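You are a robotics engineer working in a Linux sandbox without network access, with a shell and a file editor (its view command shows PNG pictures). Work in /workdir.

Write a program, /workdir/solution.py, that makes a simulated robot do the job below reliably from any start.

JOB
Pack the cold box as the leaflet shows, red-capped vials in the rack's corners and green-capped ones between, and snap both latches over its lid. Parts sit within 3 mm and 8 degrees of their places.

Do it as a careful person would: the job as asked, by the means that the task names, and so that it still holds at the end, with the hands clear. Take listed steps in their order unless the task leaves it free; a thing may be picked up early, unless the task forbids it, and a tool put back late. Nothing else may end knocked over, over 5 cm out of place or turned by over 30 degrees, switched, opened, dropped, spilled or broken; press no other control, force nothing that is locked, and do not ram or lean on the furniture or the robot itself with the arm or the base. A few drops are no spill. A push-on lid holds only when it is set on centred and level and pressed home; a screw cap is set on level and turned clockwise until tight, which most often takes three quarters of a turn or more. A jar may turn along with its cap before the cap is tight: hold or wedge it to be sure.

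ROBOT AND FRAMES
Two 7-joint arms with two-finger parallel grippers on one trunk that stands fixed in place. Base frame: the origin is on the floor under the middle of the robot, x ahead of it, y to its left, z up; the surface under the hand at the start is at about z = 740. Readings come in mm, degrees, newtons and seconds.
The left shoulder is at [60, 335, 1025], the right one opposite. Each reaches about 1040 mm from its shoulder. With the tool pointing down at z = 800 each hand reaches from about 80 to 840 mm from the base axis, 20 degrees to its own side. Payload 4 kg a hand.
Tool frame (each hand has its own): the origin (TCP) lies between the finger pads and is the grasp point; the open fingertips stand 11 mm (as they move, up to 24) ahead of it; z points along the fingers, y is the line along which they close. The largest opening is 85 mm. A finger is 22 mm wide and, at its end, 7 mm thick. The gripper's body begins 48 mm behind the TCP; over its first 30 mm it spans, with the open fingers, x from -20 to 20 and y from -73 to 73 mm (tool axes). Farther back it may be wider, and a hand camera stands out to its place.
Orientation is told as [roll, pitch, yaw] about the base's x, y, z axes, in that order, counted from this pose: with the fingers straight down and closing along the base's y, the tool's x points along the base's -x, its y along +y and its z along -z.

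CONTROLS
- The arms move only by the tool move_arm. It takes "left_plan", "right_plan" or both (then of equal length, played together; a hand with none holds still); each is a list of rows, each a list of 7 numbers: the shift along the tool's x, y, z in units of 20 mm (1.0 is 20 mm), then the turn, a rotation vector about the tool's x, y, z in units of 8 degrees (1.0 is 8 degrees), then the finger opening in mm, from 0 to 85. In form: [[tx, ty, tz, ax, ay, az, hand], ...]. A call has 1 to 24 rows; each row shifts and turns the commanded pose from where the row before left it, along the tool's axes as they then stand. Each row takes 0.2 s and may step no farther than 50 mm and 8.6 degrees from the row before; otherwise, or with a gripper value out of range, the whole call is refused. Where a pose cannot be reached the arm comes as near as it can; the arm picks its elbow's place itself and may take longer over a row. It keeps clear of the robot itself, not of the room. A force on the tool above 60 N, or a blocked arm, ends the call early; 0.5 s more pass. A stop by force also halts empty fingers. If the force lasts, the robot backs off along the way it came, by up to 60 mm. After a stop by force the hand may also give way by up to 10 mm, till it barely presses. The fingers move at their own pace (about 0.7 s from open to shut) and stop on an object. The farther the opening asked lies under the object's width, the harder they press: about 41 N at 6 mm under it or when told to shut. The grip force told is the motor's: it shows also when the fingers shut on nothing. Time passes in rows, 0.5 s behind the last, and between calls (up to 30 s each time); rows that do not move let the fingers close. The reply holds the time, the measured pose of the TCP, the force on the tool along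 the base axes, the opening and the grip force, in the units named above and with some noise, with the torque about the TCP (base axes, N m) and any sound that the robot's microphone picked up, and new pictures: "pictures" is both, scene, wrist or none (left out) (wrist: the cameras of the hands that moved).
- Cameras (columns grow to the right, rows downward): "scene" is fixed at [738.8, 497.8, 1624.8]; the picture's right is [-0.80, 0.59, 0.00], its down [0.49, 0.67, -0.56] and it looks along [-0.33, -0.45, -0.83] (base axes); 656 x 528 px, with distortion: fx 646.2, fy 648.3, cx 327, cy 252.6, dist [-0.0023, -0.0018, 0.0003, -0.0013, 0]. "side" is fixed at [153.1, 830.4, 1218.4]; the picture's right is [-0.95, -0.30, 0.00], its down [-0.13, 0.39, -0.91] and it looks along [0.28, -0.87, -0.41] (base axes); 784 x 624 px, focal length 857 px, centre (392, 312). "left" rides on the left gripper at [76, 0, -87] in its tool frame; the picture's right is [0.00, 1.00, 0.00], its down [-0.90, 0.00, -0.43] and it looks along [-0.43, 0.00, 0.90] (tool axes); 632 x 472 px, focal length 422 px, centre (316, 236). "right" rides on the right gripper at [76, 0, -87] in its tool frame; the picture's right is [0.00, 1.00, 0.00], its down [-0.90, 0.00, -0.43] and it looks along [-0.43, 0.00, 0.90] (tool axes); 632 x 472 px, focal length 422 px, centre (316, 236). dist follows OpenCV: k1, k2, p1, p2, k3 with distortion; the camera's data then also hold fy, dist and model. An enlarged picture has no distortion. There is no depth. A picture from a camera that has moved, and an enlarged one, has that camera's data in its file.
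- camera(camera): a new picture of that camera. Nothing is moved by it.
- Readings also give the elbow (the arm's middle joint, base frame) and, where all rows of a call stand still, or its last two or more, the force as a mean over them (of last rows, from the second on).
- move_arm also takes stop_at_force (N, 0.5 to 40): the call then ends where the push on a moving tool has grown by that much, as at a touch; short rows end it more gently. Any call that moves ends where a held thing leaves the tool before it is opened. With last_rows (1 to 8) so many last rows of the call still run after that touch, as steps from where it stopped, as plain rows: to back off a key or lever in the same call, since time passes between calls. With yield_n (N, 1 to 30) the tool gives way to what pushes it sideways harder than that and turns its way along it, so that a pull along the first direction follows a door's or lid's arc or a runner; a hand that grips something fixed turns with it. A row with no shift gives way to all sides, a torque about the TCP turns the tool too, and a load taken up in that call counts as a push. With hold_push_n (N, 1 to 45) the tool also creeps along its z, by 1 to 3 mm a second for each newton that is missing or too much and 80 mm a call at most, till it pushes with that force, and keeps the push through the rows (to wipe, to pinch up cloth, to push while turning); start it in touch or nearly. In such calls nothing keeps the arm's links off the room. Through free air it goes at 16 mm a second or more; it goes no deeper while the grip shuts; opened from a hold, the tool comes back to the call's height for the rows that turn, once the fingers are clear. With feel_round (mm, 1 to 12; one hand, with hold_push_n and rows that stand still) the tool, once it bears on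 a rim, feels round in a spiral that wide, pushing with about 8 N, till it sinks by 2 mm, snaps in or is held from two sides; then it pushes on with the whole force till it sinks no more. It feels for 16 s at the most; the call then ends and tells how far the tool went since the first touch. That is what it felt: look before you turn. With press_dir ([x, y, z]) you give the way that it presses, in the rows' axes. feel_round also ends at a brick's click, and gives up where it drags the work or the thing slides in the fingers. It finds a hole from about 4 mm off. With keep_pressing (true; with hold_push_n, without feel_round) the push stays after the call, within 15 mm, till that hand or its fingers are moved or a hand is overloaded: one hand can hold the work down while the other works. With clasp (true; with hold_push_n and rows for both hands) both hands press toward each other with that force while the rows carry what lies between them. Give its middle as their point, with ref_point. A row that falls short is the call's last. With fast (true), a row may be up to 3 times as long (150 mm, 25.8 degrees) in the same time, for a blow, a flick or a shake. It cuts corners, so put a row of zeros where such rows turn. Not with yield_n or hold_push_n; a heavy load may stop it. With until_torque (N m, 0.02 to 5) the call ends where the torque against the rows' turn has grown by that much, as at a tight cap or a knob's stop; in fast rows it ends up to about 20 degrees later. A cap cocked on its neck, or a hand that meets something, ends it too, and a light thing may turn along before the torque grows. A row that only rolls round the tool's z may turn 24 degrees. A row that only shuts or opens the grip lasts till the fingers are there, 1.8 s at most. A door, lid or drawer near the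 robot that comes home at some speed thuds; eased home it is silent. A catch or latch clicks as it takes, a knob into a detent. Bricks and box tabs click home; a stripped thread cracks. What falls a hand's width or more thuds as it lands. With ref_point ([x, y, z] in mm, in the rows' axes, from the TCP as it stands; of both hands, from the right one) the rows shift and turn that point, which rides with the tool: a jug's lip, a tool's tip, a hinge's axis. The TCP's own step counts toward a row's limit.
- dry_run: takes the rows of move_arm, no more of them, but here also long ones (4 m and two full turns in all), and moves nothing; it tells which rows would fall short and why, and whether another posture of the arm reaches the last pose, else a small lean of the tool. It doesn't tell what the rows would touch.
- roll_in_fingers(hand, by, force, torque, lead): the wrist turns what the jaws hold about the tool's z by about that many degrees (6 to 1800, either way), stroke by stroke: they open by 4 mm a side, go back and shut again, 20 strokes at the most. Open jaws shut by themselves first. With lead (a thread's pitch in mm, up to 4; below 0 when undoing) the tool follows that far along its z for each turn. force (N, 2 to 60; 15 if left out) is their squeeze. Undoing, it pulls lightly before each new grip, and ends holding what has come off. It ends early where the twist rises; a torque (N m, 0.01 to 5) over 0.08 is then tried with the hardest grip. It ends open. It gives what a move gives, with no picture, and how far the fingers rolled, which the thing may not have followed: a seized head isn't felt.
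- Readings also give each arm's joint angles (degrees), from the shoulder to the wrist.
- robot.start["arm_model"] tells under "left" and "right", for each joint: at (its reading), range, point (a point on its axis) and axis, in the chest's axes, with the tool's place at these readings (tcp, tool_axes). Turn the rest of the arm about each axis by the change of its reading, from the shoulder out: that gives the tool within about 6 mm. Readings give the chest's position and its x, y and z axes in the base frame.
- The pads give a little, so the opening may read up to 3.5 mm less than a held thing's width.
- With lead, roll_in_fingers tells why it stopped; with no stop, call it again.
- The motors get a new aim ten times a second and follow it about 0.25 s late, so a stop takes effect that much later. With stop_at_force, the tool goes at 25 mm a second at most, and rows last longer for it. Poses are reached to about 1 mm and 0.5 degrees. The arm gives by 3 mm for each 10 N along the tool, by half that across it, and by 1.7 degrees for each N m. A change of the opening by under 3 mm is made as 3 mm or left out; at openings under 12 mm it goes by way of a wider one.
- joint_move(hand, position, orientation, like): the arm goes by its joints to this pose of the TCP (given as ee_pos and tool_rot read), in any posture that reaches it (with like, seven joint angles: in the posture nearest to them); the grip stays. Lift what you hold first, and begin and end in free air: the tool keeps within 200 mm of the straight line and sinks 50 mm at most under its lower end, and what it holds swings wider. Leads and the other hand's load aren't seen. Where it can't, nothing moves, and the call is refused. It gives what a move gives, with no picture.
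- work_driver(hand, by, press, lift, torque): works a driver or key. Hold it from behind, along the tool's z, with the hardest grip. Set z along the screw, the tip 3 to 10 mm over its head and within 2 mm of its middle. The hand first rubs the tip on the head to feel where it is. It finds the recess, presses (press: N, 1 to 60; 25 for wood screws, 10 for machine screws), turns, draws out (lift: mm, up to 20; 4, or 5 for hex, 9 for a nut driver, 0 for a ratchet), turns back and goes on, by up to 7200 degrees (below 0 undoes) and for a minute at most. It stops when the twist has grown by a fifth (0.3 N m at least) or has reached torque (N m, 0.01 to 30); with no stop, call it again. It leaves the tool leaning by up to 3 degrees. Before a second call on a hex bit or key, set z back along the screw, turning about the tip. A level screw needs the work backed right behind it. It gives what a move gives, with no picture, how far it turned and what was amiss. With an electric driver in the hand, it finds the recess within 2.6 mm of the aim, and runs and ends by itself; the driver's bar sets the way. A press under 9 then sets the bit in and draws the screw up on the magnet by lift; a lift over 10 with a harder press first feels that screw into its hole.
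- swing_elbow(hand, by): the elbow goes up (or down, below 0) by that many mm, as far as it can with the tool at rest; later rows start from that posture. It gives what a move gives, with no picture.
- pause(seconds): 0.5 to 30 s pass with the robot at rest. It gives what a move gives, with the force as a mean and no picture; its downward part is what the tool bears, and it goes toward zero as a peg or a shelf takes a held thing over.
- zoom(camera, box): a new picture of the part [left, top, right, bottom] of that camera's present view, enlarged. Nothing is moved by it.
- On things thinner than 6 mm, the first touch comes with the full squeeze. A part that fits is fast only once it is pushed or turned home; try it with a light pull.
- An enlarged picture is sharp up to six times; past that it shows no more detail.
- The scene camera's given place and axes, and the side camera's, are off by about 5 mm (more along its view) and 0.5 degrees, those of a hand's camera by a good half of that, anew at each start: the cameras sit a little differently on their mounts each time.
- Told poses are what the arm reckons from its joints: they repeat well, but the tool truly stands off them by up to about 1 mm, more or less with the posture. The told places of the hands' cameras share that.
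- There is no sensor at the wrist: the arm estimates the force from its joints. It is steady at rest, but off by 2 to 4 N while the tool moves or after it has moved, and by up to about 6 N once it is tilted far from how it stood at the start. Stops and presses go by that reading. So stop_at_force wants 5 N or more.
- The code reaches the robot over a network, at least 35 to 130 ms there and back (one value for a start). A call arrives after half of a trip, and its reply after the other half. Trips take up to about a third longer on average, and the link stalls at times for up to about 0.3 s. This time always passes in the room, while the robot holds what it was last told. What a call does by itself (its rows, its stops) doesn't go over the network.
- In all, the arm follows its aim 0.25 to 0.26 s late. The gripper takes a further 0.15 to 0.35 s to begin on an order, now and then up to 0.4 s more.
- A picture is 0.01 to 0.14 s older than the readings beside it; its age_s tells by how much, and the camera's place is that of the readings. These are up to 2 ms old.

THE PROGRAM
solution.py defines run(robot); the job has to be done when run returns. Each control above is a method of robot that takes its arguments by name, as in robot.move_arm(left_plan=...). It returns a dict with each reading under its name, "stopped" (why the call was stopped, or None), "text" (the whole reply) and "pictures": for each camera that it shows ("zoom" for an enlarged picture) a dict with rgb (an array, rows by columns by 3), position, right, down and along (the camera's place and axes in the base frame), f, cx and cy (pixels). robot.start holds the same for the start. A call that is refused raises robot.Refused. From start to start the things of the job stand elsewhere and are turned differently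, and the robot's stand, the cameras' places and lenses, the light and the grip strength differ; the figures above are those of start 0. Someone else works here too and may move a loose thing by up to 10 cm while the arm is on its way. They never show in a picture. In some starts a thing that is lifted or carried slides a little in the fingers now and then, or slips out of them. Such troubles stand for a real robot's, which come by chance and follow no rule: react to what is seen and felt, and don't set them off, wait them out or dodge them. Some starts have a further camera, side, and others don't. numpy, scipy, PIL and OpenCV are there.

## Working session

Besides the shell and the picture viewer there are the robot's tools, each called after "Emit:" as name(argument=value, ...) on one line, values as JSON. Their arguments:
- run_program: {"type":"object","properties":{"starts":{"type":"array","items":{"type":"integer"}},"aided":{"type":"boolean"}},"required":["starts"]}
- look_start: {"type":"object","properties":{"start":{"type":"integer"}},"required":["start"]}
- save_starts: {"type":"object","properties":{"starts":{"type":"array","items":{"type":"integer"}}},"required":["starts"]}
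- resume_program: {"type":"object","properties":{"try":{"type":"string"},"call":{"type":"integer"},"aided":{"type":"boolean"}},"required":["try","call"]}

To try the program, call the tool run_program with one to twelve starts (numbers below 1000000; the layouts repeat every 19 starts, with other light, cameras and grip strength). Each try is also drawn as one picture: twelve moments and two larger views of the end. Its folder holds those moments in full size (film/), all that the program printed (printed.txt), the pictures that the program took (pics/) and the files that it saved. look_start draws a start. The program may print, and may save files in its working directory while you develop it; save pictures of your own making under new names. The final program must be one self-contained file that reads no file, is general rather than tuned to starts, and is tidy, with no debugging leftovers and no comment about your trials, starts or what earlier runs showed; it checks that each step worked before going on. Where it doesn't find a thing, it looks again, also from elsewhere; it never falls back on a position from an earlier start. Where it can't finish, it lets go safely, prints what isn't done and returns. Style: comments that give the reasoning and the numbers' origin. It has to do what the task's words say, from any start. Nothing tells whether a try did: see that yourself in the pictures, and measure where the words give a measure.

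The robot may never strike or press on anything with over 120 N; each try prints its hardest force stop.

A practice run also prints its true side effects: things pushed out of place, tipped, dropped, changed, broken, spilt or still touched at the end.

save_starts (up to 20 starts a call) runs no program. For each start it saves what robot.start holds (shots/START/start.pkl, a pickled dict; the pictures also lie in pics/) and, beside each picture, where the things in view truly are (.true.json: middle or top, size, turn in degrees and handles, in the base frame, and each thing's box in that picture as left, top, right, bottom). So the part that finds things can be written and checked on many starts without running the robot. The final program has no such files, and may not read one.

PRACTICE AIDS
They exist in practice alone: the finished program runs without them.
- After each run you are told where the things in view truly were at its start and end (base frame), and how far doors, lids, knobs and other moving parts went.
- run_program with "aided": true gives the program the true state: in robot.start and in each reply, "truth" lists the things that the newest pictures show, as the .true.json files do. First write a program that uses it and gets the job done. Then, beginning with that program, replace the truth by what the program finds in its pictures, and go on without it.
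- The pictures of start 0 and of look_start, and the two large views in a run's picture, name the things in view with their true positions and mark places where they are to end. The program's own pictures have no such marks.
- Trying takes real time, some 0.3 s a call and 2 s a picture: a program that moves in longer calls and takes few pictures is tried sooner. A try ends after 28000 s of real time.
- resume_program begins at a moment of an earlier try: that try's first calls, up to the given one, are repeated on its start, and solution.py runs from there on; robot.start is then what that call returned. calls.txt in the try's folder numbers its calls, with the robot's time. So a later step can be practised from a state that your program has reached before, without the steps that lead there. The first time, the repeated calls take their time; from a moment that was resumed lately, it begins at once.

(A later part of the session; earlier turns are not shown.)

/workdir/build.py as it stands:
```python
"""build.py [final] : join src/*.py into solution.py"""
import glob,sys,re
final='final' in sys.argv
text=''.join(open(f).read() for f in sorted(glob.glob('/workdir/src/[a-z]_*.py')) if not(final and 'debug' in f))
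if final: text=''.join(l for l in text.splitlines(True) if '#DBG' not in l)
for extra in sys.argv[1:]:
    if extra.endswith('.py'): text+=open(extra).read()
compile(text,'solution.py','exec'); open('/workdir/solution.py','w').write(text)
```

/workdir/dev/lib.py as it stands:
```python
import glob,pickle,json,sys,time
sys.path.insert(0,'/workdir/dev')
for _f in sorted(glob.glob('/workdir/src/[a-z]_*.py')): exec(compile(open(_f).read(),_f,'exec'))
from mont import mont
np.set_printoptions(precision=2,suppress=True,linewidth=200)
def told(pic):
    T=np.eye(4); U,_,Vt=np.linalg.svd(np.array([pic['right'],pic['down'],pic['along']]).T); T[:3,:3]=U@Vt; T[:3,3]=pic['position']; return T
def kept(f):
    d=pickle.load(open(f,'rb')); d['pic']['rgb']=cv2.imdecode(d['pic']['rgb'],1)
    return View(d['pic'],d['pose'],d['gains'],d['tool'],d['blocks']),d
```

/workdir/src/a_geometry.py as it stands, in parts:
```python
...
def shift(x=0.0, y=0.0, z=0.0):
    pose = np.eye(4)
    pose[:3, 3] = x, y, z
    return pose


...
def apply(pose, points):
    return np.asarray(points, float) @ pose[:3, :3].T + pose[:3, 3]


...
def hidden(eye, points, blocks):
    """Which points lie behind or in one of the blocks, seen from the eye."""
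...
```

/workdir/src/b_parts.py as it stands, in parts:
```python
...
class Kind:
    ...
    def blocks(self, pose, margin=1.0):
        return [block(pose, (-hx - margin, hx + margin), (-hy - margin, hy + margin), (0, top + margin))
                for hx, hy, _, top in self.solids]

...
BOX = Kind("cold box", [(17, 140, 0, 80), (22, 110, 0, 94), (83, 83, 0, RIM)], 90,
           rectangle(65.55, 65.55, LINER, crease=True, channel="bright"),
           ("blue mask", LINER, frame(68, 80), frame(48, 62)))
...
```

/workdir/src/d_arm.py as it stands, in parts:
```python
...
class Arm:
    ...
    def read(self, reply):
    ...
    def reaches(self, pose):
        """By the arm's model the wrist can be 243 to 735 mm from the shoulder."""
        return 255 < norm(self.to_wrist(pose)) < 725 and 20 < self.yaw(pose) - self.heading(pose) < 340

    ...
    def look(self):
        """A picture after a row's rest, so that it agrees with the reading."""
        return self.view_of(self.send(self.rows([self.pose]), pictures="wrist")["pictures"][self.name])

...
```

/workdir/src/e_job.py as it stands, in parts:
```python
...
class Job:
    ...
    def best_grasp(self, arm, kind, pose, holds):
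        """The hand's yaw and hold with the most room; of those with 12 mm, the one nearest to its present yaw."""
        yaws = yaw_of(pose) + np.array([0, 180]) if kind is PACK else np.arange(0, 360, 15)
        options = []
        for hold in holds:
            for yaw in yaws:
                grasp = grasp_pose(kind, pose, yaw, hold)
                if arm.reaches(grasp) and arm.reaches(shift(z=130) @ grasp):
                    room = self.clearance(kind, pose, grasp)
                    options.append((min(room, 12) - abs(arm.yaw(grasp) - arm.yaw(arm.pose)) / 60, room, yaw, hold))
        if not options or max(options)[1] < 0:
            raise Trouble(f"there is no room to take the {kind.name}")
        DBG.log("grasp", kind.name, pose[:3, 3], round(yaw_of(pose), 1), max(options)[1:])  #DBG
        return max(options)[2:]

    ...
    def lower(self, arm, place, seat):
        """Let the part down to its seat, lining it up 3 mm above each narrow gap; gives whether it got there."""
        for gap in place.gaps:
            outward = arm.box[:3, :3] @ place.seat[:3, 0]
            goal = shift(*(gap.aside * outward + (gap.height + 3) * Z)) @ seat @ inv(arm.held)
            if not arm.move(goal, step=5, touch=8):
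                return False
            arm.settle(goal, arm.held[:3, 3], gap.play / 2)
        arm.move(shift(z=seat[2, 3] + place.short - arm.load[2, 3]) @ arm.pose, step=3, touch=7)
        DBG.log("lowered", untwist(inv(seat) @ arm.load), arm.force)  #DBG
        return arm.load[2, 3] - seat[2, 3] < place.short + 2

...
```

```bash
cd /workdir/runs && for s in 2 3 4 5 6 7 8 10; do echo "== $s"; grep -E "mount|STOP|SHORT|DROPPED|latch|lid " 014_start$s/log.txt | cut -c1-230; done
```

```text
== 2
[12 30s] mount right [2.5, -2.95, -0.11, 0.01, -0.31, 0.1] own 0.7 [0.18, 0.43] [475.5 -70.1 747. ] 0.1
[26 62s] mount left [-2.41, 1.68, -2.44, -0.03, -0.06, 0.08] own 0.8 [0.18, 0.45] [474.5 -70.1 748.7] 0.14
[376 618s] grasp lid [ 474.1 -325.1  747.8] 0.1 (np.float64(49.829507360073336), np.int64(270), Hold(lean=0, offset=0))
[395 644s] lid [-0.1  1.2  0.2  0.   0.   0.1] [0.98, 119.0, 0.24]
[397 657s] STOP None ['heard: click'] [ 475.2 -187.5  874.5] [ 0.1 -1.2 -4.3] 0.0
[397 657s] latch [ -0.7 -91.5 126.9] [ 0.1 -1.2 -4.3] ['heard: click']
[404 670s] lid [0.8 0.1 0.1 0.  0.  0.1] [0.71, 86.0, 0.25]
[406 683s] STOP None ['heard: click'] [475.   48.  875.2] [-1.6  0.5 -2.1] 0.0
[406 683s] latch [  0.2  91.6 126.2] [-1.6  0.5 -2.1] ['heard: click']
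== 3
[12 29s] mount right [-0.2, 1.52, 2.38, -0.41, -0.39, -0.25] own 0.4 [0.18, 0.44] [538.4   8.3 746.4] 0.35
[26 60s] mount left [0.82, 2.59, 3.93, -0.17, -0.17, -0.08] own 0.7 [0.18, 0.43] [537.5   7.2 747.5] -0.04
[391 605s] grasp lid [ 534.8 -218.8  747. ] 7.4 (np.float64(37.470291971656366), np.int64(270), Hold(lean=0, offset=0))
[416 638s] lid [-0.1  1.6  0.1  0.   0.   0.2] [1.0, 121.0, 0.24]
[418 651s] STOP None ['heard: click'] [ 539.6 -108.3  873.8] [ 5.8 -0.9  0.8] 0.0
[418 651s] latch [  0.3 -91.3 126.8] [ 5.8 -0.9  0.8] ['heard: click']
[425 663s] lid [ 1.2 -0.9  0.3  0.   0.   0.4] [0.93, 113.0, 0.27]
[427 676s] STOP None ['heard: click'] [538.5 124.3 874.6] [ 1.1 -0.9  0.9] 0.0
[427 676s] latch [  0.7  91.1 126.3] [ 1.1 -0.9  0.9] ['heard: click']
== 4
[12 38s] mount right [-1.95, -1.18, -2.25, -0.15, -0.11, 0.07] own 0.7 [0.22, 0.47] [483.6  64.2 747.4] -3.48
[26 70s] mount left [-0.14, -0.55, -0.5, -0.01, -0.09, 0.25] own 0.6 [0.18, 0.44] [483.8  64.9 749.3] -3.34
[86 168s] STOP stopped in row 1 (left hand): the held thing left the tool; the commanded pose is now the measured one [] [358.8 261.4 849.8] [-0.7  0.8  0.7] 0.0
[86 168s] DROPPED coolant pack [358.8 261.4 849.8] [-136.1  181.5   17.7]
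[391 646s] STOP stopped in row 4 (right hand): the force on the tool changed by as much as was asked; the commanded pose now lies on the row's line, as far along as the tool got [] [484.2  64.2 871.3] [0.8 0.2 2.6] 46.1
[399 657s] grasp lid [ 466.1 -189.9  748.3] -3.5 (np.float64(48.52011137532827), np.int64(270), Hold(lean=0, offset=0))
[418 685s] lid [ 0.2  1.6  0.   0.   0.  -0. ] [1.0, 121.0, 0.24]
[420 698s] STOP None ['heard: click'] [476.1 -52.2 874.2] [2.6 0.9 1.4] 0.0
[420 698s] latch [ -0.2 -91.1 126.4] [2.6 0.9 1.4] ['heard: click']
[427 711s] lid [-0.8 -0.3 -1.3  0.   0.  -0.2] [0.76, 92.0, 0.25]
[429 724s] STOP None ['heard: click'] [490.3 182.1 875.3] [0.4 0.3 0.8] 0.0
[429 724s] latch [ -0.3  91.  126.8] [0.4 0.3 0.8] ['heard: click']
== 5
[12 38s] mount right [-2.11, -2.82, 1.57, 0.23, -0.28, -0.1] own 1.0 [0.17, 0.42] [527.7  30.  748.8] 0.6
[26 69s] mount left [-0.51, 1.45, -5.59, 0.13, -0.01, 0.19] own 0.4 [0.17, 0.37] [528.   30.2 746.7] 0.57
[126 234s] STOP stopped in row 15 (left hand): the force on the tool changed by as much as was asked; the commanded pose now lies on the row's line, as far along as the tool got [] [529.4 -15.8 846.4] [-0.4 -0.5  0.4] 14.8
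[233 390s] STOP stopped in row 5 (right hand): the force on the tool changed by as much as was asked; the commanded pose now lies on the row's line, as far along as the tool got [] [512.   13.2 836.4] [2.  0.1 1.6] 14.8
[251 410s] STOP stopped in row 5 (right hand): the force on the tool changed by as much as was asked; the commanded pose now lies on the row's line, as far along as the tool got [] [512.2  13.3 836.7] [3.9 0.2 0.7] 14.8
[436 671s] grasp lid [ 537.1 -244.1  749. ] -36.0 (np.float64(51.182182291626646), np.int64(270), Hold(lean=0, offset=0))
[459 703s] lid [ 0.2 -0.1 -0.9  0.   0.  -0.3] [0.84, 102.0, 0.23]
[461 716s] STOP None ['heard: click'] [529.2 -87.7 875.1] [ 0.9 -0.9  1. ] 0.0
[461 716s] latch [  0.6 -90.8 126.7] [ 0.9 -0.9  1. ] ['heard: click']
[468 730s] lid [-0.6 -1.9  0.3  0.   0.  -0.4] [0.97, 117.0, 0.25]
[470 743s] STOP None ['heard: click'] [527.  146.5 874.3] [1.1 1.6 1.3] 0.0
[470 743s] latch [ -0.   91.1 126.7] [1.1 1.6 1.3] ['heard: click']
== 6
[12 31s] mount right [-1.04, 3.41, 2.82, 0.35, 0.02, -0.01] own 0.7 [0.16, 0.4] [581.9  29.9 748.8] -0.12
[26 62s] mount left [1.24, 0.46, 1.79, -0.06, -0.12, -0.06] own 0.4 [0.17, 0.42] [581.9  29.7 748.3] 0.02
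[62 127s] STOP stopped in row 1 (left hand): the held thing left the tool; the commanded pose is now the measured one [] [445.2 376.7 850.9] [-1.3 -3.3  1.6] 0.0
[62 127s] DROPPED coolant pack [445.2 376.7 850.9] [-136.4  339.9   19.8]
[238 386s] STOP stopped in row 16 (right hand): the held thing left the tool; the commanded pose is now the measured one [] [584.    4.2 940.3] [-2.   0.9  0.2] 0.0
[238 386s] DROPPED red-capped vial [584.    4.2 940.3] [ 11.  -31.6 137.4]
== 7
[12 30s] mount right [1.11, 1.11, 0.37, 0.17, 0.24, -0.06] own 0.6 [0.17, 0.39] [ 482.1 -119.6  748.8] 0.03
[26 62s] mount left [0.36, 0.85, -2.44, 0.02, -0.12, 0.06] own 0.7 [0.16, 0.41] [ 482.6 -120.7  746.8] -0.19
== 8
[12 28s] mount right [0.17, -1.54, -3.51, -0.09, 0.1, -0.18] own 0.9 [0.14, 0.36] [481.8 -19.9 747.6] 0.13
[26 59s] mount left [0.49, -0.39, -5.14, -0.05, 0.03, 0.26] own 0.8 [0.14, 0.39] [482.2 -19.9 747.7] 0.11
[401 622s] grasp lid [ 488.7 -242.4  748.4] 11.1 (np.float64(37.474724283569), np.int64(270), Hold(lean=0, offset=0))
[427 656s] lid [-0.2  1.4  0.4  0.   0.  -0.3] [1.0, 121.0, 0.24]
[429 669s] STOP None ['heard: click'] [ 482.  -136.8  875.1] [-1.1 -3.6  0.2] 0.0
[429 669s] latch [  0.5 -91.6 126.5] [-1.1 -3.6  0.2] ['heard: click']
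[436 681s] lid [-0.3 -0.5 -0.1  0.   0.  -0.4] [0.92, 111.0, 0.25]
[438 694s] STOP None ['heard: click'] [482.7  97.6 874.8] [2.1 0.4 0.9] 0.0
[438 694s] latch [  0.   90.9 126.9] [2.1 0.4 0.9] ['heard: click']
== 10
[12 29s] mount right [0.5, 2.39, 0.28, -0.03, -0.0, -0.21] own 0.6 [0.16, 0.38] [622.1   8.5 747.7] 1.96
[26 60s] mount left [0.2, 0.32, -1.46, -0.41, -0.08, 0.0] own 0.7 [0.16, 0.37] [622.4   8.2 748.3] 2.03
[384 595s] grasp lid [ 635.7 -221.9  748.7] -1.7 (np.float64(37.97523929125441), np.int64(270), Hold(lean=0, offset=0))
[404 623s] lid [0.  0.6 0.  0.  0.  0.2] [0.94, 114.0, 0.24]
[406 636s] STOP None ['heard: click'] [ 626.6 -108.8  875. ] [-1.7 -1.4 -0.4] 0.0
[406 636s] latch [  0.2 -90.9 127. ] [-1.7 -1.4 -0.4] ['heard: click']
[413 651s] lid [-0.2 -0.2 -0.6  0.   0.   0.2] [0.87, 105.0, 0.25]
[415 664s] STOP None ['heard: click'] [617.5 125.2 874.6] [0.1 0.6 0.2] 0.0
[415 664s] latch [ -0.1  90.9 126.2] [0.1 0.6 0.2] ['heard: click']
```

```bash
cd /workdir/runs && tail -42 014_start6/log.txt | cut -c1-260; echo; tail -30 014_start7/log.txt | cut -c1-200
```

```text
[188 310s] pick 30 [409.9 -55.5 749. ] -0.0 [1.0, 36.0, 0.14]
[188 310s]    all [410.  -55.4 748.8] -0.0
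[190 312s] pick 0 [409.8 -55.6 748.8] -0.0 [0.97, 35.0, 0.13]
[190 312s]    all [409.9 -55.5 748.7] -0.0
[190 312s] settled 0 [-0.3  0.1 -0.2] [-0.1  0.2 -0. ]
[191 314s] closed 14.7 [-0.3  0.4  1.4]
[192 314s] grasped [ 0.1 -0.1  0.   0.   0.   0. ] [1.0, 22.0, 0.22]
[197 321s] load 0.58 SLID [-0.4  0.2 -0.9  0.8  0.6 -0. ] [0.88, 45.0, 0.17] 14.7
[197 321s] box refit [0.43, -0.01, -0.12, 0.01] [1.0, 50.0, 0.13]
[197 321s] base [-1.35, -0.59, 16.23, 0.24] [0.85, 115.0, 0.15]
[200 327s] settled 2 [-0.  -0.1 -0.1] [-0.3  0.1  0.3]
[201 329s] lowered [ 0.2 -0.2  5.1  0.1  0.2  0.3] [-0.3  1.3  1.6]
[204 333s] placed [-0.2 -0.6 -2.   0.   0.  -0. ] [1.0, 36.0, 0.37]
[206 336s] grasp red-capped vial [ 454.8 -100.   749. ] -0.0 (np.float64(18.214803204435157), np.int64(120), Hold(lean=-15, offset=-5))
[208 344s] elbow right 84 68 [ 35.  38.  24. 101. -37.  54. -50.]
[209 344s] pick 30 [ 455.1 -100.3  749. ] -0.0 [1.0, 36.0, 0.16]
[209 344s]    all [ 454.8 -100.   748.5] -0.0
[211 347s] pick 0 [454.7 -99.7 748.5] -0.0 [1.0, 36.0, 0.15]
[211 347s]    all [ 454.8 -100.   748.7] -0.0
[212 348s] settled 1 [-0.3 -0.1 -0.1] [ 0.2  0.  -0.1]
[213 349s] closed 14.7 [-1.2  0.3  0.8]
[214 350s] grasped [-0.4  0.4  0.   0.   0.   0. ] [1.0, 21.0, 0.23]
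[219 357s] load 0.6 SLID [-0.2 -0.7  0.1 -0.7  0.4  0. ] [0.96, 53.0, 0.32] 14.7
[219 357s] box refit [0.11, -0.12, 0.17, -0.05] [1.0, 55.0, 0.11]
[219 357s] base [-0.85, -0.51, 16.28, -0.0] [0.88, 156.0, 0.12]
[222 363s] settled 2 [-0.   0.2 -0.2] [-0.1  0.1 -0. ]
[223 365s] lowered [-0.1  0.1  4.9  0.2 -0.  -0.1] [-1.  -0.3  0.6]
[226 368s] placed [-0.   0.6 -1.2  0.   0.  -0. ] [0.89, 32.0, 0.7]
[228 372s] grasp red-capped vial [454.7 -55.1 749. ] -0.0 (np.float64(14.495024198173931), np.int64(255), Hold(lean=15, offset=5))
[230 375s] pick 30 [454.9 -55.5 749. ] -0.0 [1.0, 36.0, 0.15]
[230 375s]    all [454.8 -55.2 749.8] -0.0
[232 377s] pick 0 [455.2 -55.2 749.8] -0.0 [0.86, 31.0, 0.16]
[232 377s]    all [454.9 -55.5 748.6] -0.0
[233 378s] settled 1 [ 0.2 -0.3 -0.5] [ 0.3  0.2 -0.3]
[234 379s] closed 14.7 [ 0.2 -0.1  0.6]
[235 380s] grasped [ 0.1 -0.   0.   0.   0.  -0. ] [1.0, 20.0, 0.25]
[238 386s] STOP stopped in row 16 (right hand): the held thing left the tool; the commanded pose is now the measured one [] [584.    4.2 940.3] [-2.   0.9  0.2] 0.0
[238 386s] DROPPED red-capped vial [584.    4.2 940.3] [ 11.  -31.6 137.4]
[247 400s] survey {'coolant pack': [], 'vial rack': [], 'red-capped vial': [], 'green-capped vial': [(416.0, 179.0, 748.0, 0), (410.0, 115.0, 748.0, 0), (455.0, 160.0, 748.0, 0), (455.0, 115.0, 748.0, 0)], 'inner cover': [(628.0, 262.0, 748.0, -16)], 'temperat
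[251 406s] survey {'coolant pack': [], 'vial rack': [], 'red-capped vial': [], 'green-capped vial': [(416.0, 179.0, 748.0, 0), (410.0, 115.0, 748.0, 0), (455.0, 160.0, 748.0, 0), (455.0, 115.0, 748.0, 0)], 'inner cover': [(628.0, 262.0, 748.0, -16)], 'temperat
[255 413s] survey {'coolant pack': [], 'vial rack': [], 'red-capped vial': [], 'green-capped vial': [(416.0, 179.0, 748.0, 0), (410.0, 115.0, 748.0, 0), (455.0, 160.0, 748.0, 0), (455.0, 115.0, 748.0, 0)], 'inner cover': [(628.0, 262.0, 748.0, -16)], 'temperat
[259 419s] survey {'coolant pack': [], 'vial rack': [], 'red-capped vial': [], 'green-capped vial': [(416.0, 179.0, 748.0, 0), (410.0, 115.0, 748.0, 0), (455.0, 160.0, 748.0, 0), (455.0, 115.0, 748.0, 0)], 'inner cover': [(628.0, 262.0, 748.0, -16)], 'temperat

[299 471s] lowered [ 0.1 -0.1  5.8  0.   0.2 -0. ] [ 1.  -2.4  2.1]
[302 474s] placed [ 0.2  0.3 -1.8  0.   0.  -0. ] [1.0, 36.0, 0.48]
[304 482s] elbow left 77 50 [ 14.  20. -25. 115.  -6.  38.  57.]
[305 482s] grasp green-capped vial [355.6   9.4 746.7] -0.0 (np.float64(25.452059310917534), np.int64(90), Hold(lean=8, offset=0))
[307 485s] pick 30 [355.5   9.8 746.7] -0.0 [0.97, 35.0, 0.16]
[307 485s]    all [355.6   9.4 747.1] -0.0
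[309 488s] pick 0 [355.8   9.4 747.1] -0.0 [0.86, 31.0, 0.15]
[309 488s]    all [355.6   9.5 747. ] -0.0
[309 488s] settled 0 [-0.   0.4  0.3] [ 0.1 -0.1 -0.2]
[310 489s] closed 14.8 [ 0.8 -0.5  1.2]
[311 490s] grasped [0.1 0.1 0.  0.  0.  0. ] [0.45, 10.0, 0.35]
[314 498s] elbow left 79 41 [ 39.  52. -18.  48.   8.  87. 129.]
[316 498s] load 0.83 SLID [ 0.  -0.2 -0.1 -0.2 -0.   0. ] [0.98, 46.0, 0.24] 14.8
[316 498s] box refit [0.13, -0.07, -0.16, 0.06] [1.0, 58.0, 0.13]
[316 498s] base [0.66, -0.2, 16.36, -90.32] [0.94, 77.0, 0.19]
[324 508s] settled 7 [-0.3  0.  -0.1] [ 0.1  0.4 -0. ]
[325 510s] lowered [ 0.1  0.3  4.6  0.4  0.1 -0. ] [ 0.5 -2.2  0.5]
[328 514s] placed [ 0.5  0.5 -1.6  0.   0.  -0. ] [0.92, 33.0, 0.52]
[330 518s] grasp green-capped vial [374.7 -34.5 746.2] -0.0 (np.float64(12.204298326653761), np.int64(150), Hold(lean=8, offset=0))
[332 522s] pick 30 [374.7 -34.5 746.2] -0.0 [0.0, 0.0, 2.83]
[335 527s] grasp green-capped vial [374.6 -34.7 746.2] -0.0 (np.float64(12.115733527235722), np.int64(150), Hold(lean=8, offset=0))
[337 531s] pick 30 [374.6 -34.7 746.2] -0.0 [0.0, 0.0, 2.83]
[340 535s] grasp green-capped vial [374.6 -34.8 746.3] -0.0 (np.float64(12.060528483950302), np.int64(150), Hold(lean=8, offset=0))
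[342 540s] pick 30 [374.6 -34.8 746.3] -0.0 [0.0, 0.0, 2.83]
[345 544s] grasp green-capped vial [374.6 -34.8 746.2] -0.0 (np.float64(12.046062293826475), np.int64(150), Hold(lean=8, offset=0))
[347 548s] pick 30 [374.5 -34.5 746.2] -0.0 [1.0, 3.0, 1.3]
[347 548s]    all [374.6 -34.8 746.4] -0.0
[349 551s] pick 0 [374.6 -34.8 746.4] -0.0 [0.0, 0.0, 2.83]
[352 556s] grasp green-capped vial [374.6 -34.7 746.2] -0.0 (np.float64(12.123756492081785), np.int64(150), Hold(lean=8, offset=0))
[354 560s] pick 30 [374.6 -34.7 746.2] -0.0 [0.0, 0.0, 2.83]
```

```bash
cd /workdir && ls runs/014_start6 | grep -i -E "drop"; ls runs/014_start4 | grep -i drop; ls runs/014_start7 | grep pick | tail -3; cat dev/mont.py; python3 - <<'E'
exec(open('/workdir/dev/lib.py').read())
fs=sorted(glob.glob('runs/014_start6/*dropped.pkl'))+sorted(glob.glob('runs/014_start4/*dropped.pkl'))+sorted(glob.glob('runs/014_start7/*pick.pkl'))[-2:]+sorted(glob.glob('runs/014_start7/*look.pkl'))[-1:]
ims=[kept(f)[0].picture['rgb'] for f in fs]
import cv2
rows=[np.hstack(ims[i:i+3]) for i in range(0,9,3)]
cv2.imwrite('pics/m.png',np.vstack(rows)[...,::-1]); print(fs)
E
```

```text
v023_dropped.pkl
v024_dropped.pkl
v074_dropped.pkl
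v075_dropped.pkl
v029_dropped.pkl
v030_dropped.pkl
v099_pick.pkl
v100_pick.pkl
v102_pick.pkl
import sys,pickle,numpy as np,cv2
from PIL import Image
def load(f):
    if f.endswith('.pkl'): return pickle.load(open(f,'rb'))['pic']['rgb']
    return np.array(Image.open(f).convert('RGB'))
def mont(fs,out,cols=3,size=(632,472)):
    rows=(len(fs)+cols-1)//cols
    W=np.zeros((rows*size[1],cols*size[0],3),np.uint8)
    for j,f in enumerate(fs):
        im=cv2.resize(load(f) if isinstance(f,str) else f,size,interpolation=cv2.INTER_AREA).copy()
        if isinstance(f,str): cv2.putText(im,f.split('/')[-1],(5,15),0,0.5,(255,255,0),1)
        W[(j//cols)*size[1]:(j//cols+1)*size[1],(j%cols)*size[0]:(j%cols+1)*size[0]]=im
    Image.fromarray(W).save(out)
if __name__=='__main__':
    cols=int(sys.argv[2]); sc=float(sys.argv[3])
    mont(sys.argv[4:],sys.argv[1],cols,(int(632*sc),int(472*sc)))
['runs/014_start6/v023_dropped.pkl', 'runs/014_start6/v024_dropped.pkl', 'runs/014_start6/v074_dropped.pkl', 'runs/014_start6/v075_dropped.pkl', 'runs/014_start4/v029_dropped.pkl', 'runs/014_start4/v030_dropped.pkl', 'runs/014_start7/v100_pick.pkl', 'runs/014_start7/v102_pick.pkl', 'runs/014_start7/v101_look.pkl']
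```

View /workdir/pics/m.png

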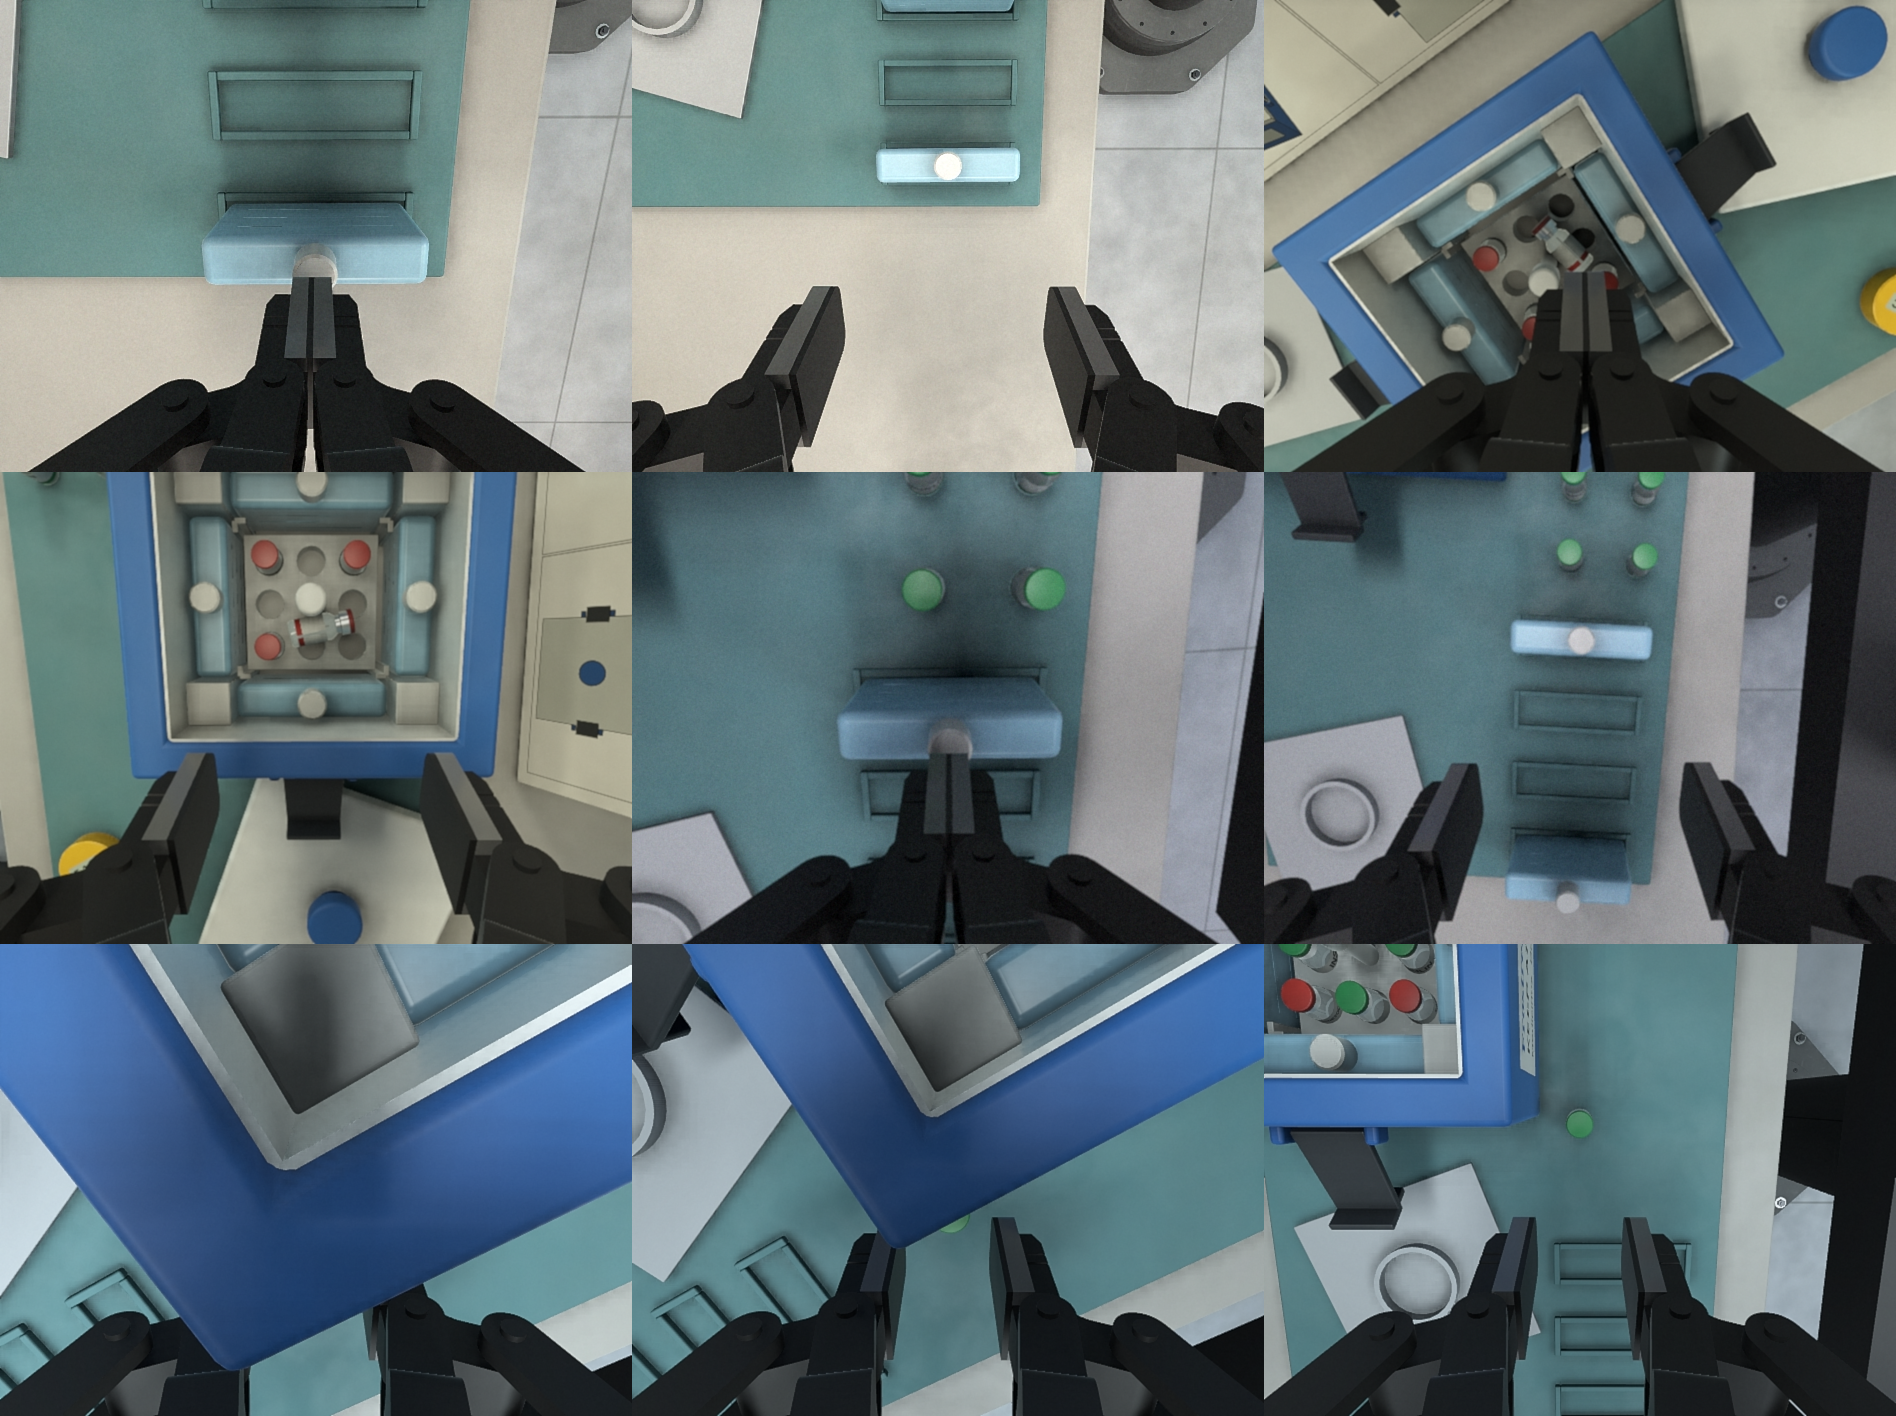

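View /workdir/runs/014_start4/film.png

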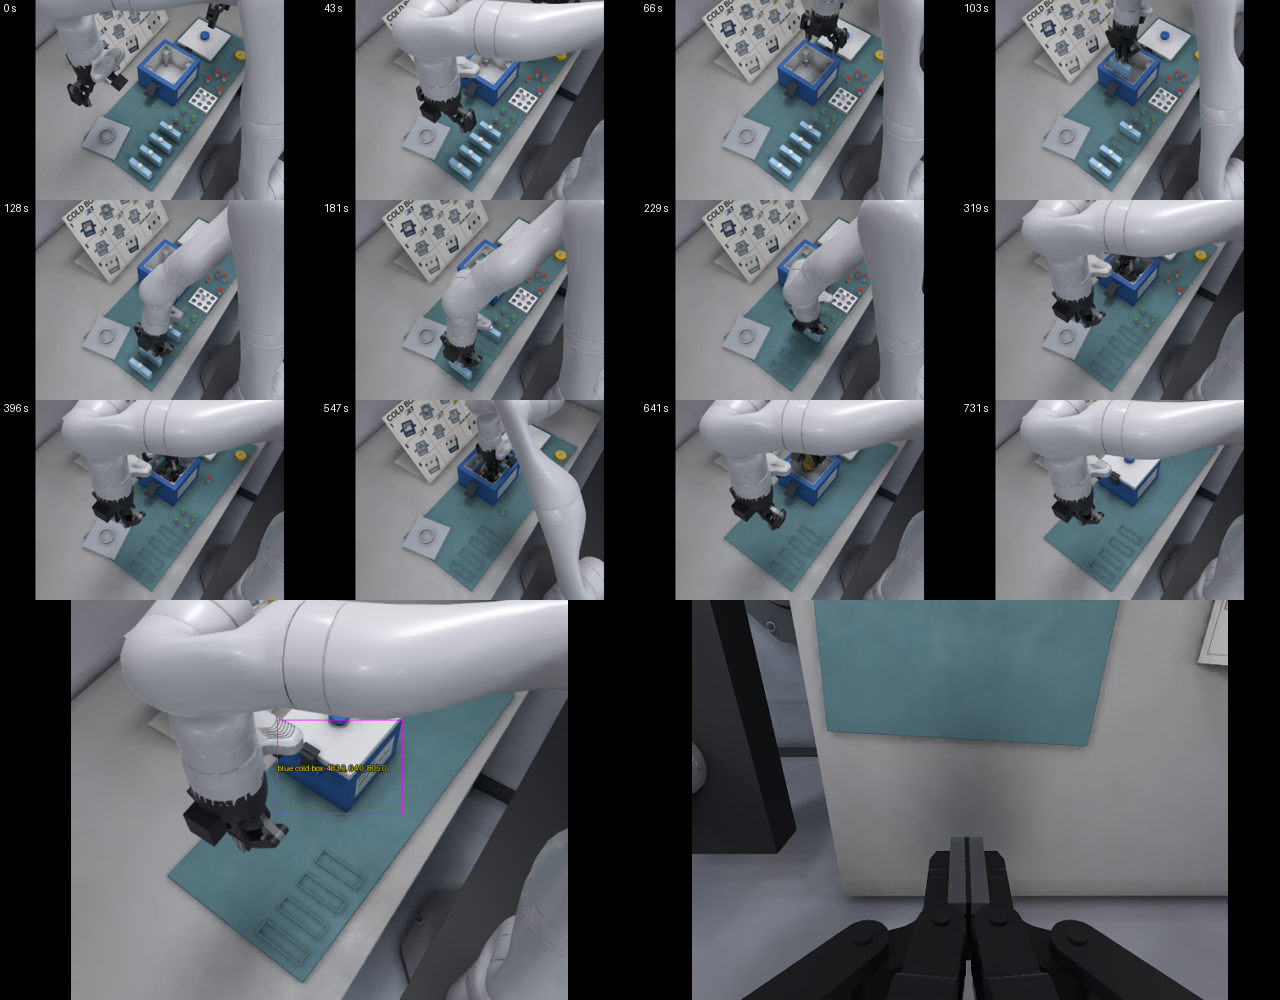

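```bash
cd /workdir/runs && for s in 2 3 4 5 6 7 8 10; do echo "== $s"; awk '/ grasp /{k=$4} / load /{print k, $0} /DROPPED/{print}' 014_start$s/log.txt | grep -E "SLID|DROP|load 0.[0-6]" | cut -c1-130; done
```

```text
== 2
coolant [109 210s] load 0.72 SLID [ 0.1  0.   1.  -0.   0.4  0.2] [0.92, 74.0, 0.21] 14.8
red-capped [156 286s] load 0.67 SLID [-0.2  0.4  0.6  0.2  0.2 -0. ] [0.92, 48.0, 0.18] 14.8
red-capped [226 398s] load 0.63 SLID [-0.4  0.3  0.4  0.4  0.6  0. ] [0.94, 49.0, 0.19] 14.8
green-capped [248 434s] load 0.55 SLID [-0.7  0.   0.3  0.3  0.7  0. ] [0.95, 52.0, 0.32] 14.8
green-capped [276 472s] load 0.5 SLID [ 0.1 -0.6  0.5 -0.4 -0.4  0. ] [0.95, 52.0, 0.32] 14.8
green-capped [300 505s] load 0.74 SLID [-0.1 -0.2 -0.1 -0.1  0.1 -0. ] [1.0, 49.0, 0.24] 14.8
== 3
red-capped [169 281s] load 0.62 SLID [-0.1 -0.5 -1.7  0.  -0.4 -0. ] [0.92, 48.0, 0.16] 15.0
red-capped [190 314s] load 0.57 SLID [-0.3 -0.3 -0.  -0.4  0.4 -0. ] [0.91, 49.0, 0.33] 14.3
red-capped [219 358s] load 0.63 SLID [-0.  -0.4  0.1 -0.5 -0.3 -0. ] [0.93, 51.0, 0.31] 15.0
red-capped [239 390s] load 0.81 SLID [-0.1  0.2  0.2  0.2  0.2  0. ] [0.96, 50.0, 0.17] 14.3
green-capped [263 428s] load 0.82 SLID [ 0.2  0.3 -0.5  0.2 -0.5  0. ] [1.0, 48.0, 0.22] 15.0
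green-capped [286 460s] load 0.53 SLID [-0.7 -0.   0.5  0.3  0.6  0. ] [0.87, 47.0, 0.33] 15.0
green-capped [310 494s] load 0.79 SLID [ 0.2 -0.  -0.1 -0.1 -0.1  0. ] [0.98, 47.0, 0.22] 15.0
== 4
coolant [42 101s] load 0.63 SLID [ 0.6  0.   0.   0.1 -0.3 -0.1] [0.9, 70.0, 0.29] 14.7
[86 168s] DROPPED coolant pack [358.8 261.4 849.8] [-136.1  181.5   17.7]
coolant [103 195s] load 0.68 SLID [ 0.8  0.1  0.4  0.  -0.7  0.1] [0.9, 70.0, 0.3] 14.7
red-capped [173 312s] load 0.77 SLID [ 0.   0.2 -0.   0.3 -0.   0. ] [0.92, 48.0, 0.19] 14.7
red-capped [200 350s] load 0.84 SLID [ 0.2  0.   0.1 -0.3 -0.4 -0. ] [0.96, 53.0, 0.34] 14.7
red-capped [224 390s] load 0.56 SLID [-0.1 -0.5  0.1 -0.7 -0.1 -0. ] [0.89, 49.0, 0.33] 14.7
red-capped [245 424s] load 0.63 SLID [ 0.4 -0.1 -0.1 -0.1 -0.6 -0. ] [0.98, 49.0, 0.19] 14.7
green-capped [267 460s] load 0.48 SLID [ 0.3  0.3 -0.9 -0.1 -0.5  0. ] [0.96, 47.0, 0.26] 14.7
green-capped [289 494s] load 0.5 SLID [-0.6 -0.1 -1.1 -0.7  0.2  0. ] [0.96, 48.0, 0.26] 14.7
green-capped [311 532s] load 0.48 SLID [-0.3 -0.1 -0.6 -0.3  0.4 -0. ] [0.98, 49.0, 0.25] 14.7
green-capped [339 570s] load 0.38 SLID [-0.5 -0.3 -0.2 -0.5  0.3  0. ] [0.92, 45.0, 0.25] 14.7
inner [362 605s] load 0.69 52.8
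== 5
coolant [63 133s] load 0.65 SLID [-0.3  0.4 -0.5  0.2  0.2  0. ] [0.86, 69.0, 0.21] 14.8
coolant [107 206s] load 0.72 SLID [ 0.3 -0.1  1.6 -0.   0.5 -0.3] [0.88, 70.0, 0.23] 14.8
coolant [116 221s] load 0.65 14.8
red-capped [167 295s] load 0.62 SLID [ 0.3  0.  -0.7  0.3 -0.5 -0. ] [0.88, 46.0, 0.18] 14.8
red-capped [196 335s] load 0.75 SLID [ 0.   0.3 -0.1  0.6 -0.   0. ] [1.0, 56.0, 0.31] 14.8
red-capped [226 380s] load 0.66 SLID [-0.5  0.2 -0.6 -0.6  0.2  0. ] [0.95, 53.0, 0.32] 14.8
red-capped [280 449s] load 0.6 SLID [-0.4  0.  -0.7  0.4  0.4  0. ] [0.96, 48.0, 0.19] 14.8
green-capped [308 488s] load 0.57 SLID [ 0.6  0.2  0.2  0.5 -0.9  0. ] [0.92, 45.0, 0.3] 14.8
green-capped [336 527s] load 0.79 SLID [ 0.1 -0.3  0.1 -0.3 -0.2 -0. ] [1.0, 49.0, 0.25] 14.8
green-capped [358 561s] load 0.37 SLID [ 0.5  0.6 -1.1 -0.3 -0.3 -0. ] [0.88, 49.0, 0.45] 14.8
green-capped [377 590s] load 0.37 SLID [-0.5 -0.7  0.5 -0.6  0.5 -0. ] [0.92, 45.0, 0.26] 14.8
temperature [421 654s] load 0.67 SLID [ 0.  -0.1 -0.5  1.  -0.   0. ] [0.98, 56.0, 0.2] 45.6
== 6
[62 127s] DROPPED coolant pack [445.2 376.7 850.9] [-136.4  339.9   19.8]
coolant [123 220s] load 0.78 SLID [ 0.2 -0.2  1.1 -0.2  0.1 -0.3] [0.91, 72.0, 0.21] 14.7
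red-capped [176 291s] load 0.52 SLID [-0.8  0.2 -0.2  0.4  1.1 -0. ] [0.92, 47.0, 0.17] 14.7
red-capped [197 321s] load 0.58 SLID [-0.4  0.2 -0.9  0.8  0.6 -0. ] [0.88, 45.0, 0.17] 14.7
red-capped [219 357s] load 0.6 SLID [-0.2 -0.7  0.1 -0.7  0.4  0. ] [0.96, 53.0, 0.32] 14.7
[238 386s] DROPPED red-capped vial [584.    4.2 940.3] [ 11.  -31.6 137.4]
== 7
coolant [92 172s] load 0.25 SLID [ 0.3  0.1 -0.   0.  -0.2  5.3] [0.85, 67.0, 0.22] 14.8
coolant [115 207s] load 0.22 SLID [-0.4  0.1 -0.3  0.2  0.2  5. ] [0.82, 65.0, 0.22] 14.8
red-capped [158 276s] load 0.25 SLID [-0.  -0.2 -1.7 -0.1  0.4 -0. ] [0.96, 50.0, 0.17] 14.8
red-capped [186 311s] load 0.75 SLID [-0.2  0.2 -0.3  0.3  0.4 -0. ] [0.98, 51.0, 0.17] 14.8
red-capped [214 347s] load 0.54 SLID [-0.7  0.5  0.5 -0.2  1.   0. ] [0.91, 51.0, 0.32] 14.8
red-capped [244 385s] load 0.77 SLID [-0.3  0.1  0.1  0.1  0.5 -0. ] [0.92, 48.0, 0.16] 14.8
green-capped [267 422s] load 0.56 SLID [ 0.1 -0.6  0.3 -0.4 -0.3 -0. ] [0.93, 50.0, 0.32] 14.8
green-capped [316 498s] load 0.83 SLID [ 0.  -0.2 -0.1 -0.2 -0.   0. ] [0.98, 46.0, 0.24] 14.8
== 8
red-capped [162 284s] load 0.63 SLID [ 0.3  0.  -0.4  0.2 -0.5  0. ] [0.9, 47.0, 0.19] 14.9
red-capped [189 319s] load 0.77 SLID [ 0.1  0.  -0.7  0.3 -0.2  0. ] [0.94, 49.0, 0.18] 14.9
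red-capped [214 356s] load 0.73 SLID [-0.2  0.3 -0.1  0.3  0.2 -0. ] [0.96, 55.0, 0.34] 14.9
green-capped [264 428s] load 0.64 SLID [-0.5 -0.   0.2  0.1  0.5  0. ] [0.93, 52.0, 0.34] 14.9
green-capped [293 469s] load 0.76 SLID [ 0.3 -0.2 -0.1 -0.2 -0.6 -0. ] [0.96, 48.0, 0.25] 14.9
green-capped [322 511s] load 0.81 SLID [ 0.3 -0.2  0.  -0.1 -0.4  0. ] [1.0, 50.0, 0.24] 14.9
green-capped [344 543s] load 0.62 SLID [ 0.7 -0.1  0.6  0.4 -0.9 -0. ] [0.94, 47.0, 0.25] 14.9
== 10
red-capped [180 302s] load 0.73 SLID [-0.3  0.2 -0.2  0.2  0.5  0. ] [0.96, 50.0, 0.16] 14.8
green-capped [253 406s] load 0.41 SLID [-0.7  0.1  0.2  0.2  0.9 -0. ] [0.82, 46.0, 0.4] 14.8
green-capped [272 439s] load 0.64 SLID [-0.5 -0.2 -0.3 -0.6  0.7  0. ] [1.0, 50.0, 0.24] 14.8
green-capped [302 481s] load 0.84 SLID [-0.1 -0.2  0.1 -0.1  0.2  0. ] [1.0, 49.0, 0.24] 14.8
green-capped [330 517s] load 0.65 SLID [-0.3 -0.4  0.2 -0.6  0.3 -0. ] [1.0, 47.0, 0.25] 14.8
```

```bash
cd /workdir/runs && sed -n 58,64p 014_start6/calls.txt | cut -c1-400; sed -n 234,242p 014_start6/calls.txt | cut -c1-300;  awk '$1>=378 && $1<390' 014_start6/joints.txt; grep -B12 -A14 "stopped in row 15" 014_start5/log.txt | cut -c1-170; grep -B8 -A8 "stopped in row 5" 014_start5/log.txt | cut -c1-170
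```

```text
58 119.5 s move_arm
59 120.2 s move_arm
60 122.2 s move_arm
61 123.0 s move_arm
62 123.8 s move_arm
63 125.1 s move_arm
64 125.9 s move_arm
234 368.0 s move_arm
235 371.1 s move_arm
236 371.8 s move_arm
237 373.8 s move_arm
238 374.6 s move_arm
239 376.4 s move_arm
240 377.1 s move_arm
241 377.9 s move_arm
242 379.1 s move_arm
379.1 right 452.0 -66.0 803.0 -105 294.0 -248.0 1365.0 20.0 36.0 -9.0 112.0 -14.0 23.0 60.0
379.8 right 452.0 -66.0 803.0 -105 294.0 -248.0 1365.0 20.0 36.0 -9.0 112.0 -14.0 23.0 60.0
380.8 right 452.0 -66.0 815.0 -105 285.0 -250.0 1371.0 21.0 35.0 -9.0 111.0 -14.0 25.0 59.0
382.6 right 452.0 -67.0 940.0 -105 205.0 -275.0 1416.0 23.0 22.0 -5.0 103.0 -12.0 46.0 55.0
386.2 right 584.0 4.0 940.0 147 241.0 -82.0 1312.0 55.0 46.0 34.0 63.0 -11.0 70.0 -61.0
387.0 right 584.0 4.0 940.0 147 241.0 -82.0 1312.0 55.0 46.0 34.0 63.0 -11.0 70.0 -61.0
387.8 right 584.0 4.0 950.0 147 240.0 -84.0 1315.0 55.0 46.0 34.0 62.0 -11.0 71.0 -61.0
389.4 right 584.0 4.0 950.0 147 240.0 -84.0 1315.0 55.0 46.0 34.0 62.0 -11.0 71.0 -61.0
[103 199s] grasped [-0.  -0.1  0.   0.   0.   0. ] [0.98, 78.0, 0.1]
[107 206s] load 0.72 SLID [ 0.3 -0.1  1.6 -0.   0.5 -0.3] [0.88, 70.0, 0.23] 14.8
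[107 206s] box refit [0.29, 0.27, 0.01, 0.17] [1.0, 40.0, 0.24]
[108 207s] settled 0 [-0.5 -0.2  0.5] [-0.   0.1 -0.3]
[110 210s] settled 1 [-0.  -0.3 -0.6] [-0.   0.1 -0.3]
[111 212s] settled 0 [-0.2 -0.2  0.4] [-0.1  0.2  0.2]
[112 215s] lowered [0.7 0.6 2.1 0.1 0.2 0.2] [-1.2  0.3  3.9]
[116 221s] load 0.65 14.8
[116 221s] box refit [-0.07, 0.12, 0.14, -0.06] [1.0, 42.0, 0.22]
[118 223s] settled 1 [-0.  -0.4 -0.5] [ 0.1 -0.3 -0.3]
[119 225s] settled 0 [ 0.1 -0.1 -0.3] [0.2 0.2 0.2]
[125 231s] settled 5 [-0.4 -0.1 -0.2] [ 0.3  0.2 -0.3]
[126 234s] STOP stopped in row 15 (left hand): the force on the tool changed by as much as was asked; the commanded pose now lies on the row's line, as far along as the t
[127 236s] lowered [ 1.   0.5  2.  -0.1  0.2 -0.4] [-0.5 -0.5  0.5]
[130 239s] placed [ 0.3  0.8 -0.   0.   0.  -0.1] [0.94, 31.0, 0.44]
[132 242s] grasp vial rack [380.2  18.2 747.3] 5.2 (np.float64(14.305985303572413), np.int64(150), Hold(lean=0, offset=0))
[133 247s] elbow left -85 -59 [ 60.  33.  24. 103. -17.  48.   1.]
[134 248s] pick 35 [380.1  18.5 747.3] 5.2 [1.0, 241.0, 0.06]
[134 248s]    all [380.2  18.3 747.6] 5.2
[136 250s] pick 0 [380.   18.5 747.6] 5.2 [1.0, 184.0, 0.06]
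[136 250s]    all [380.2  18.4 747.7] 5.2
[136 250s] settled 0 [-0.3  0.3 -0.1] [ 0.2 -0.2  0.2]
[137 252s] closed 15.6 [-1.   0.9  1.1]
[138 253s] grasped [-0.   0.1  0.  -0.   0.  -0. ] [1.0, 190.0, 0.06]
[142 260s] load 0.87 15.6
[142 260s] box refit [-0.03, -0.37, 0.07, -0.08] [1.0, 68.0, 0.11]
[143 262s] settled 0 [-0.  -0.6  0.6] [ 0.1  0.1 -0.4]
[219 371s]    all [ 402.3 -101.4  749. ] -0.0
[219 371s] settled 0 [-0.2 -0.3 -0.2] [ 0.1  0.  -0.1]
[220 372s] closed 14.8 [ 1.2 -0.5  1.5]
[221 373s] grasped [ 0.   0.1  0.   0.   0.  -0. ] [1.0, 22.0, 0.27]
[226 380s] load 0.66 SLID [-0.5  0.2 -0.6 -0.6  0.2  0. ] [0.95, 53.0, 0.32] 14.8
[226 380s] box refit [-0.04, 0.13, -0.22, 0.08] [1.0, 60.0, 0.1]
[226 380s] base [0.38, -0.09, 16.17, -90.06] [0.86, 162.0, 0.12]
[232 388s] settled 5 [-0.3  0.1 -0.2] [-0.1 -0.4  0.1]
[233 390s] STOP stopped in row 5 (right hand): the force on the tool changed by as much as was asked; the commanded pose now lies on the row's line, as far along as the t
[234 391s] lowered [ 0.5 -0.3 13.2 -0.3 -0.3  0.1] [1.9 0.2 1.7]
[239 396s] load 0.93 14.8
[239 396s] box refit [0.12, 0.01, -0.05, -0.06] [1.0, 60.0, 0.11]
[239 396s] base [0.48, -0.05, 16.2, -90.01] [0.87, 162.0, 0.12]
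[250 408s] settled 9 [ 0.2  0.5 -0. ] [-0.1 -0.3  0.1]
[251 410s] STOP stopped in row 5 (right hand): the force on the tool changed by as much as was asked; the commanded pose now lies on the row's line, as far along as the t
[252 411s] lowered [ 0.4 -0.2 13.3 -0.2 -0.3  0.1] [3.9 0.3 0.8]
[257 416s] load 0.91 14.8
[257 416s] box refit [-0.32, 0.05, 0.03, 0.03] [1.0, 60.0, 0.11]
[257 416s] base [0.92, 0.73, 16.19, -90.11] [0.86, 166.0, 0.12]
[263 424s] settled 5 [-0.2 -0.1  0.2] [-0.1 -0.3  0.1]
[264 426s] lowered [ 0.1  0.5  4.  -0.2 -0.3  0.1] [ 2.2 -1.3  1.9]
[267 429s] placed [-0.   0.6 -1.2  0.   0.  -0. ] [0.78, 28.0, 0.75]
[269 433s] grasp red-capped vial [401.8 -56.8 748.9] -0.0 (np.float64(15.351167274441588), np.int64(255), Hold(lean=15, offset=5))
```

```bash
cd /workdir && python3 - <<'E'
import re
p='src/e_job.py'; s=open(p).read()
s=s.replace('''                if arm.reaches(grasp) and arm.reaches(shift(z=130) @ grasp):
                    room''','''                in_sight = not hidden((grasp @ arm.mount)[:3, 3], apply(pose, Z * [[kind.height]]), BOX.blocks(self.box, 9))[0]
                if in_sight and arm.reaches(grasp) and arm.reaches(shift(z=130) @ grasp):
                    room''')
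s=s.replace("< place.short + 2","< place.short + 3")
open(p,'w').write(s)
E
python3 build.py
```

```text
(no output)
```

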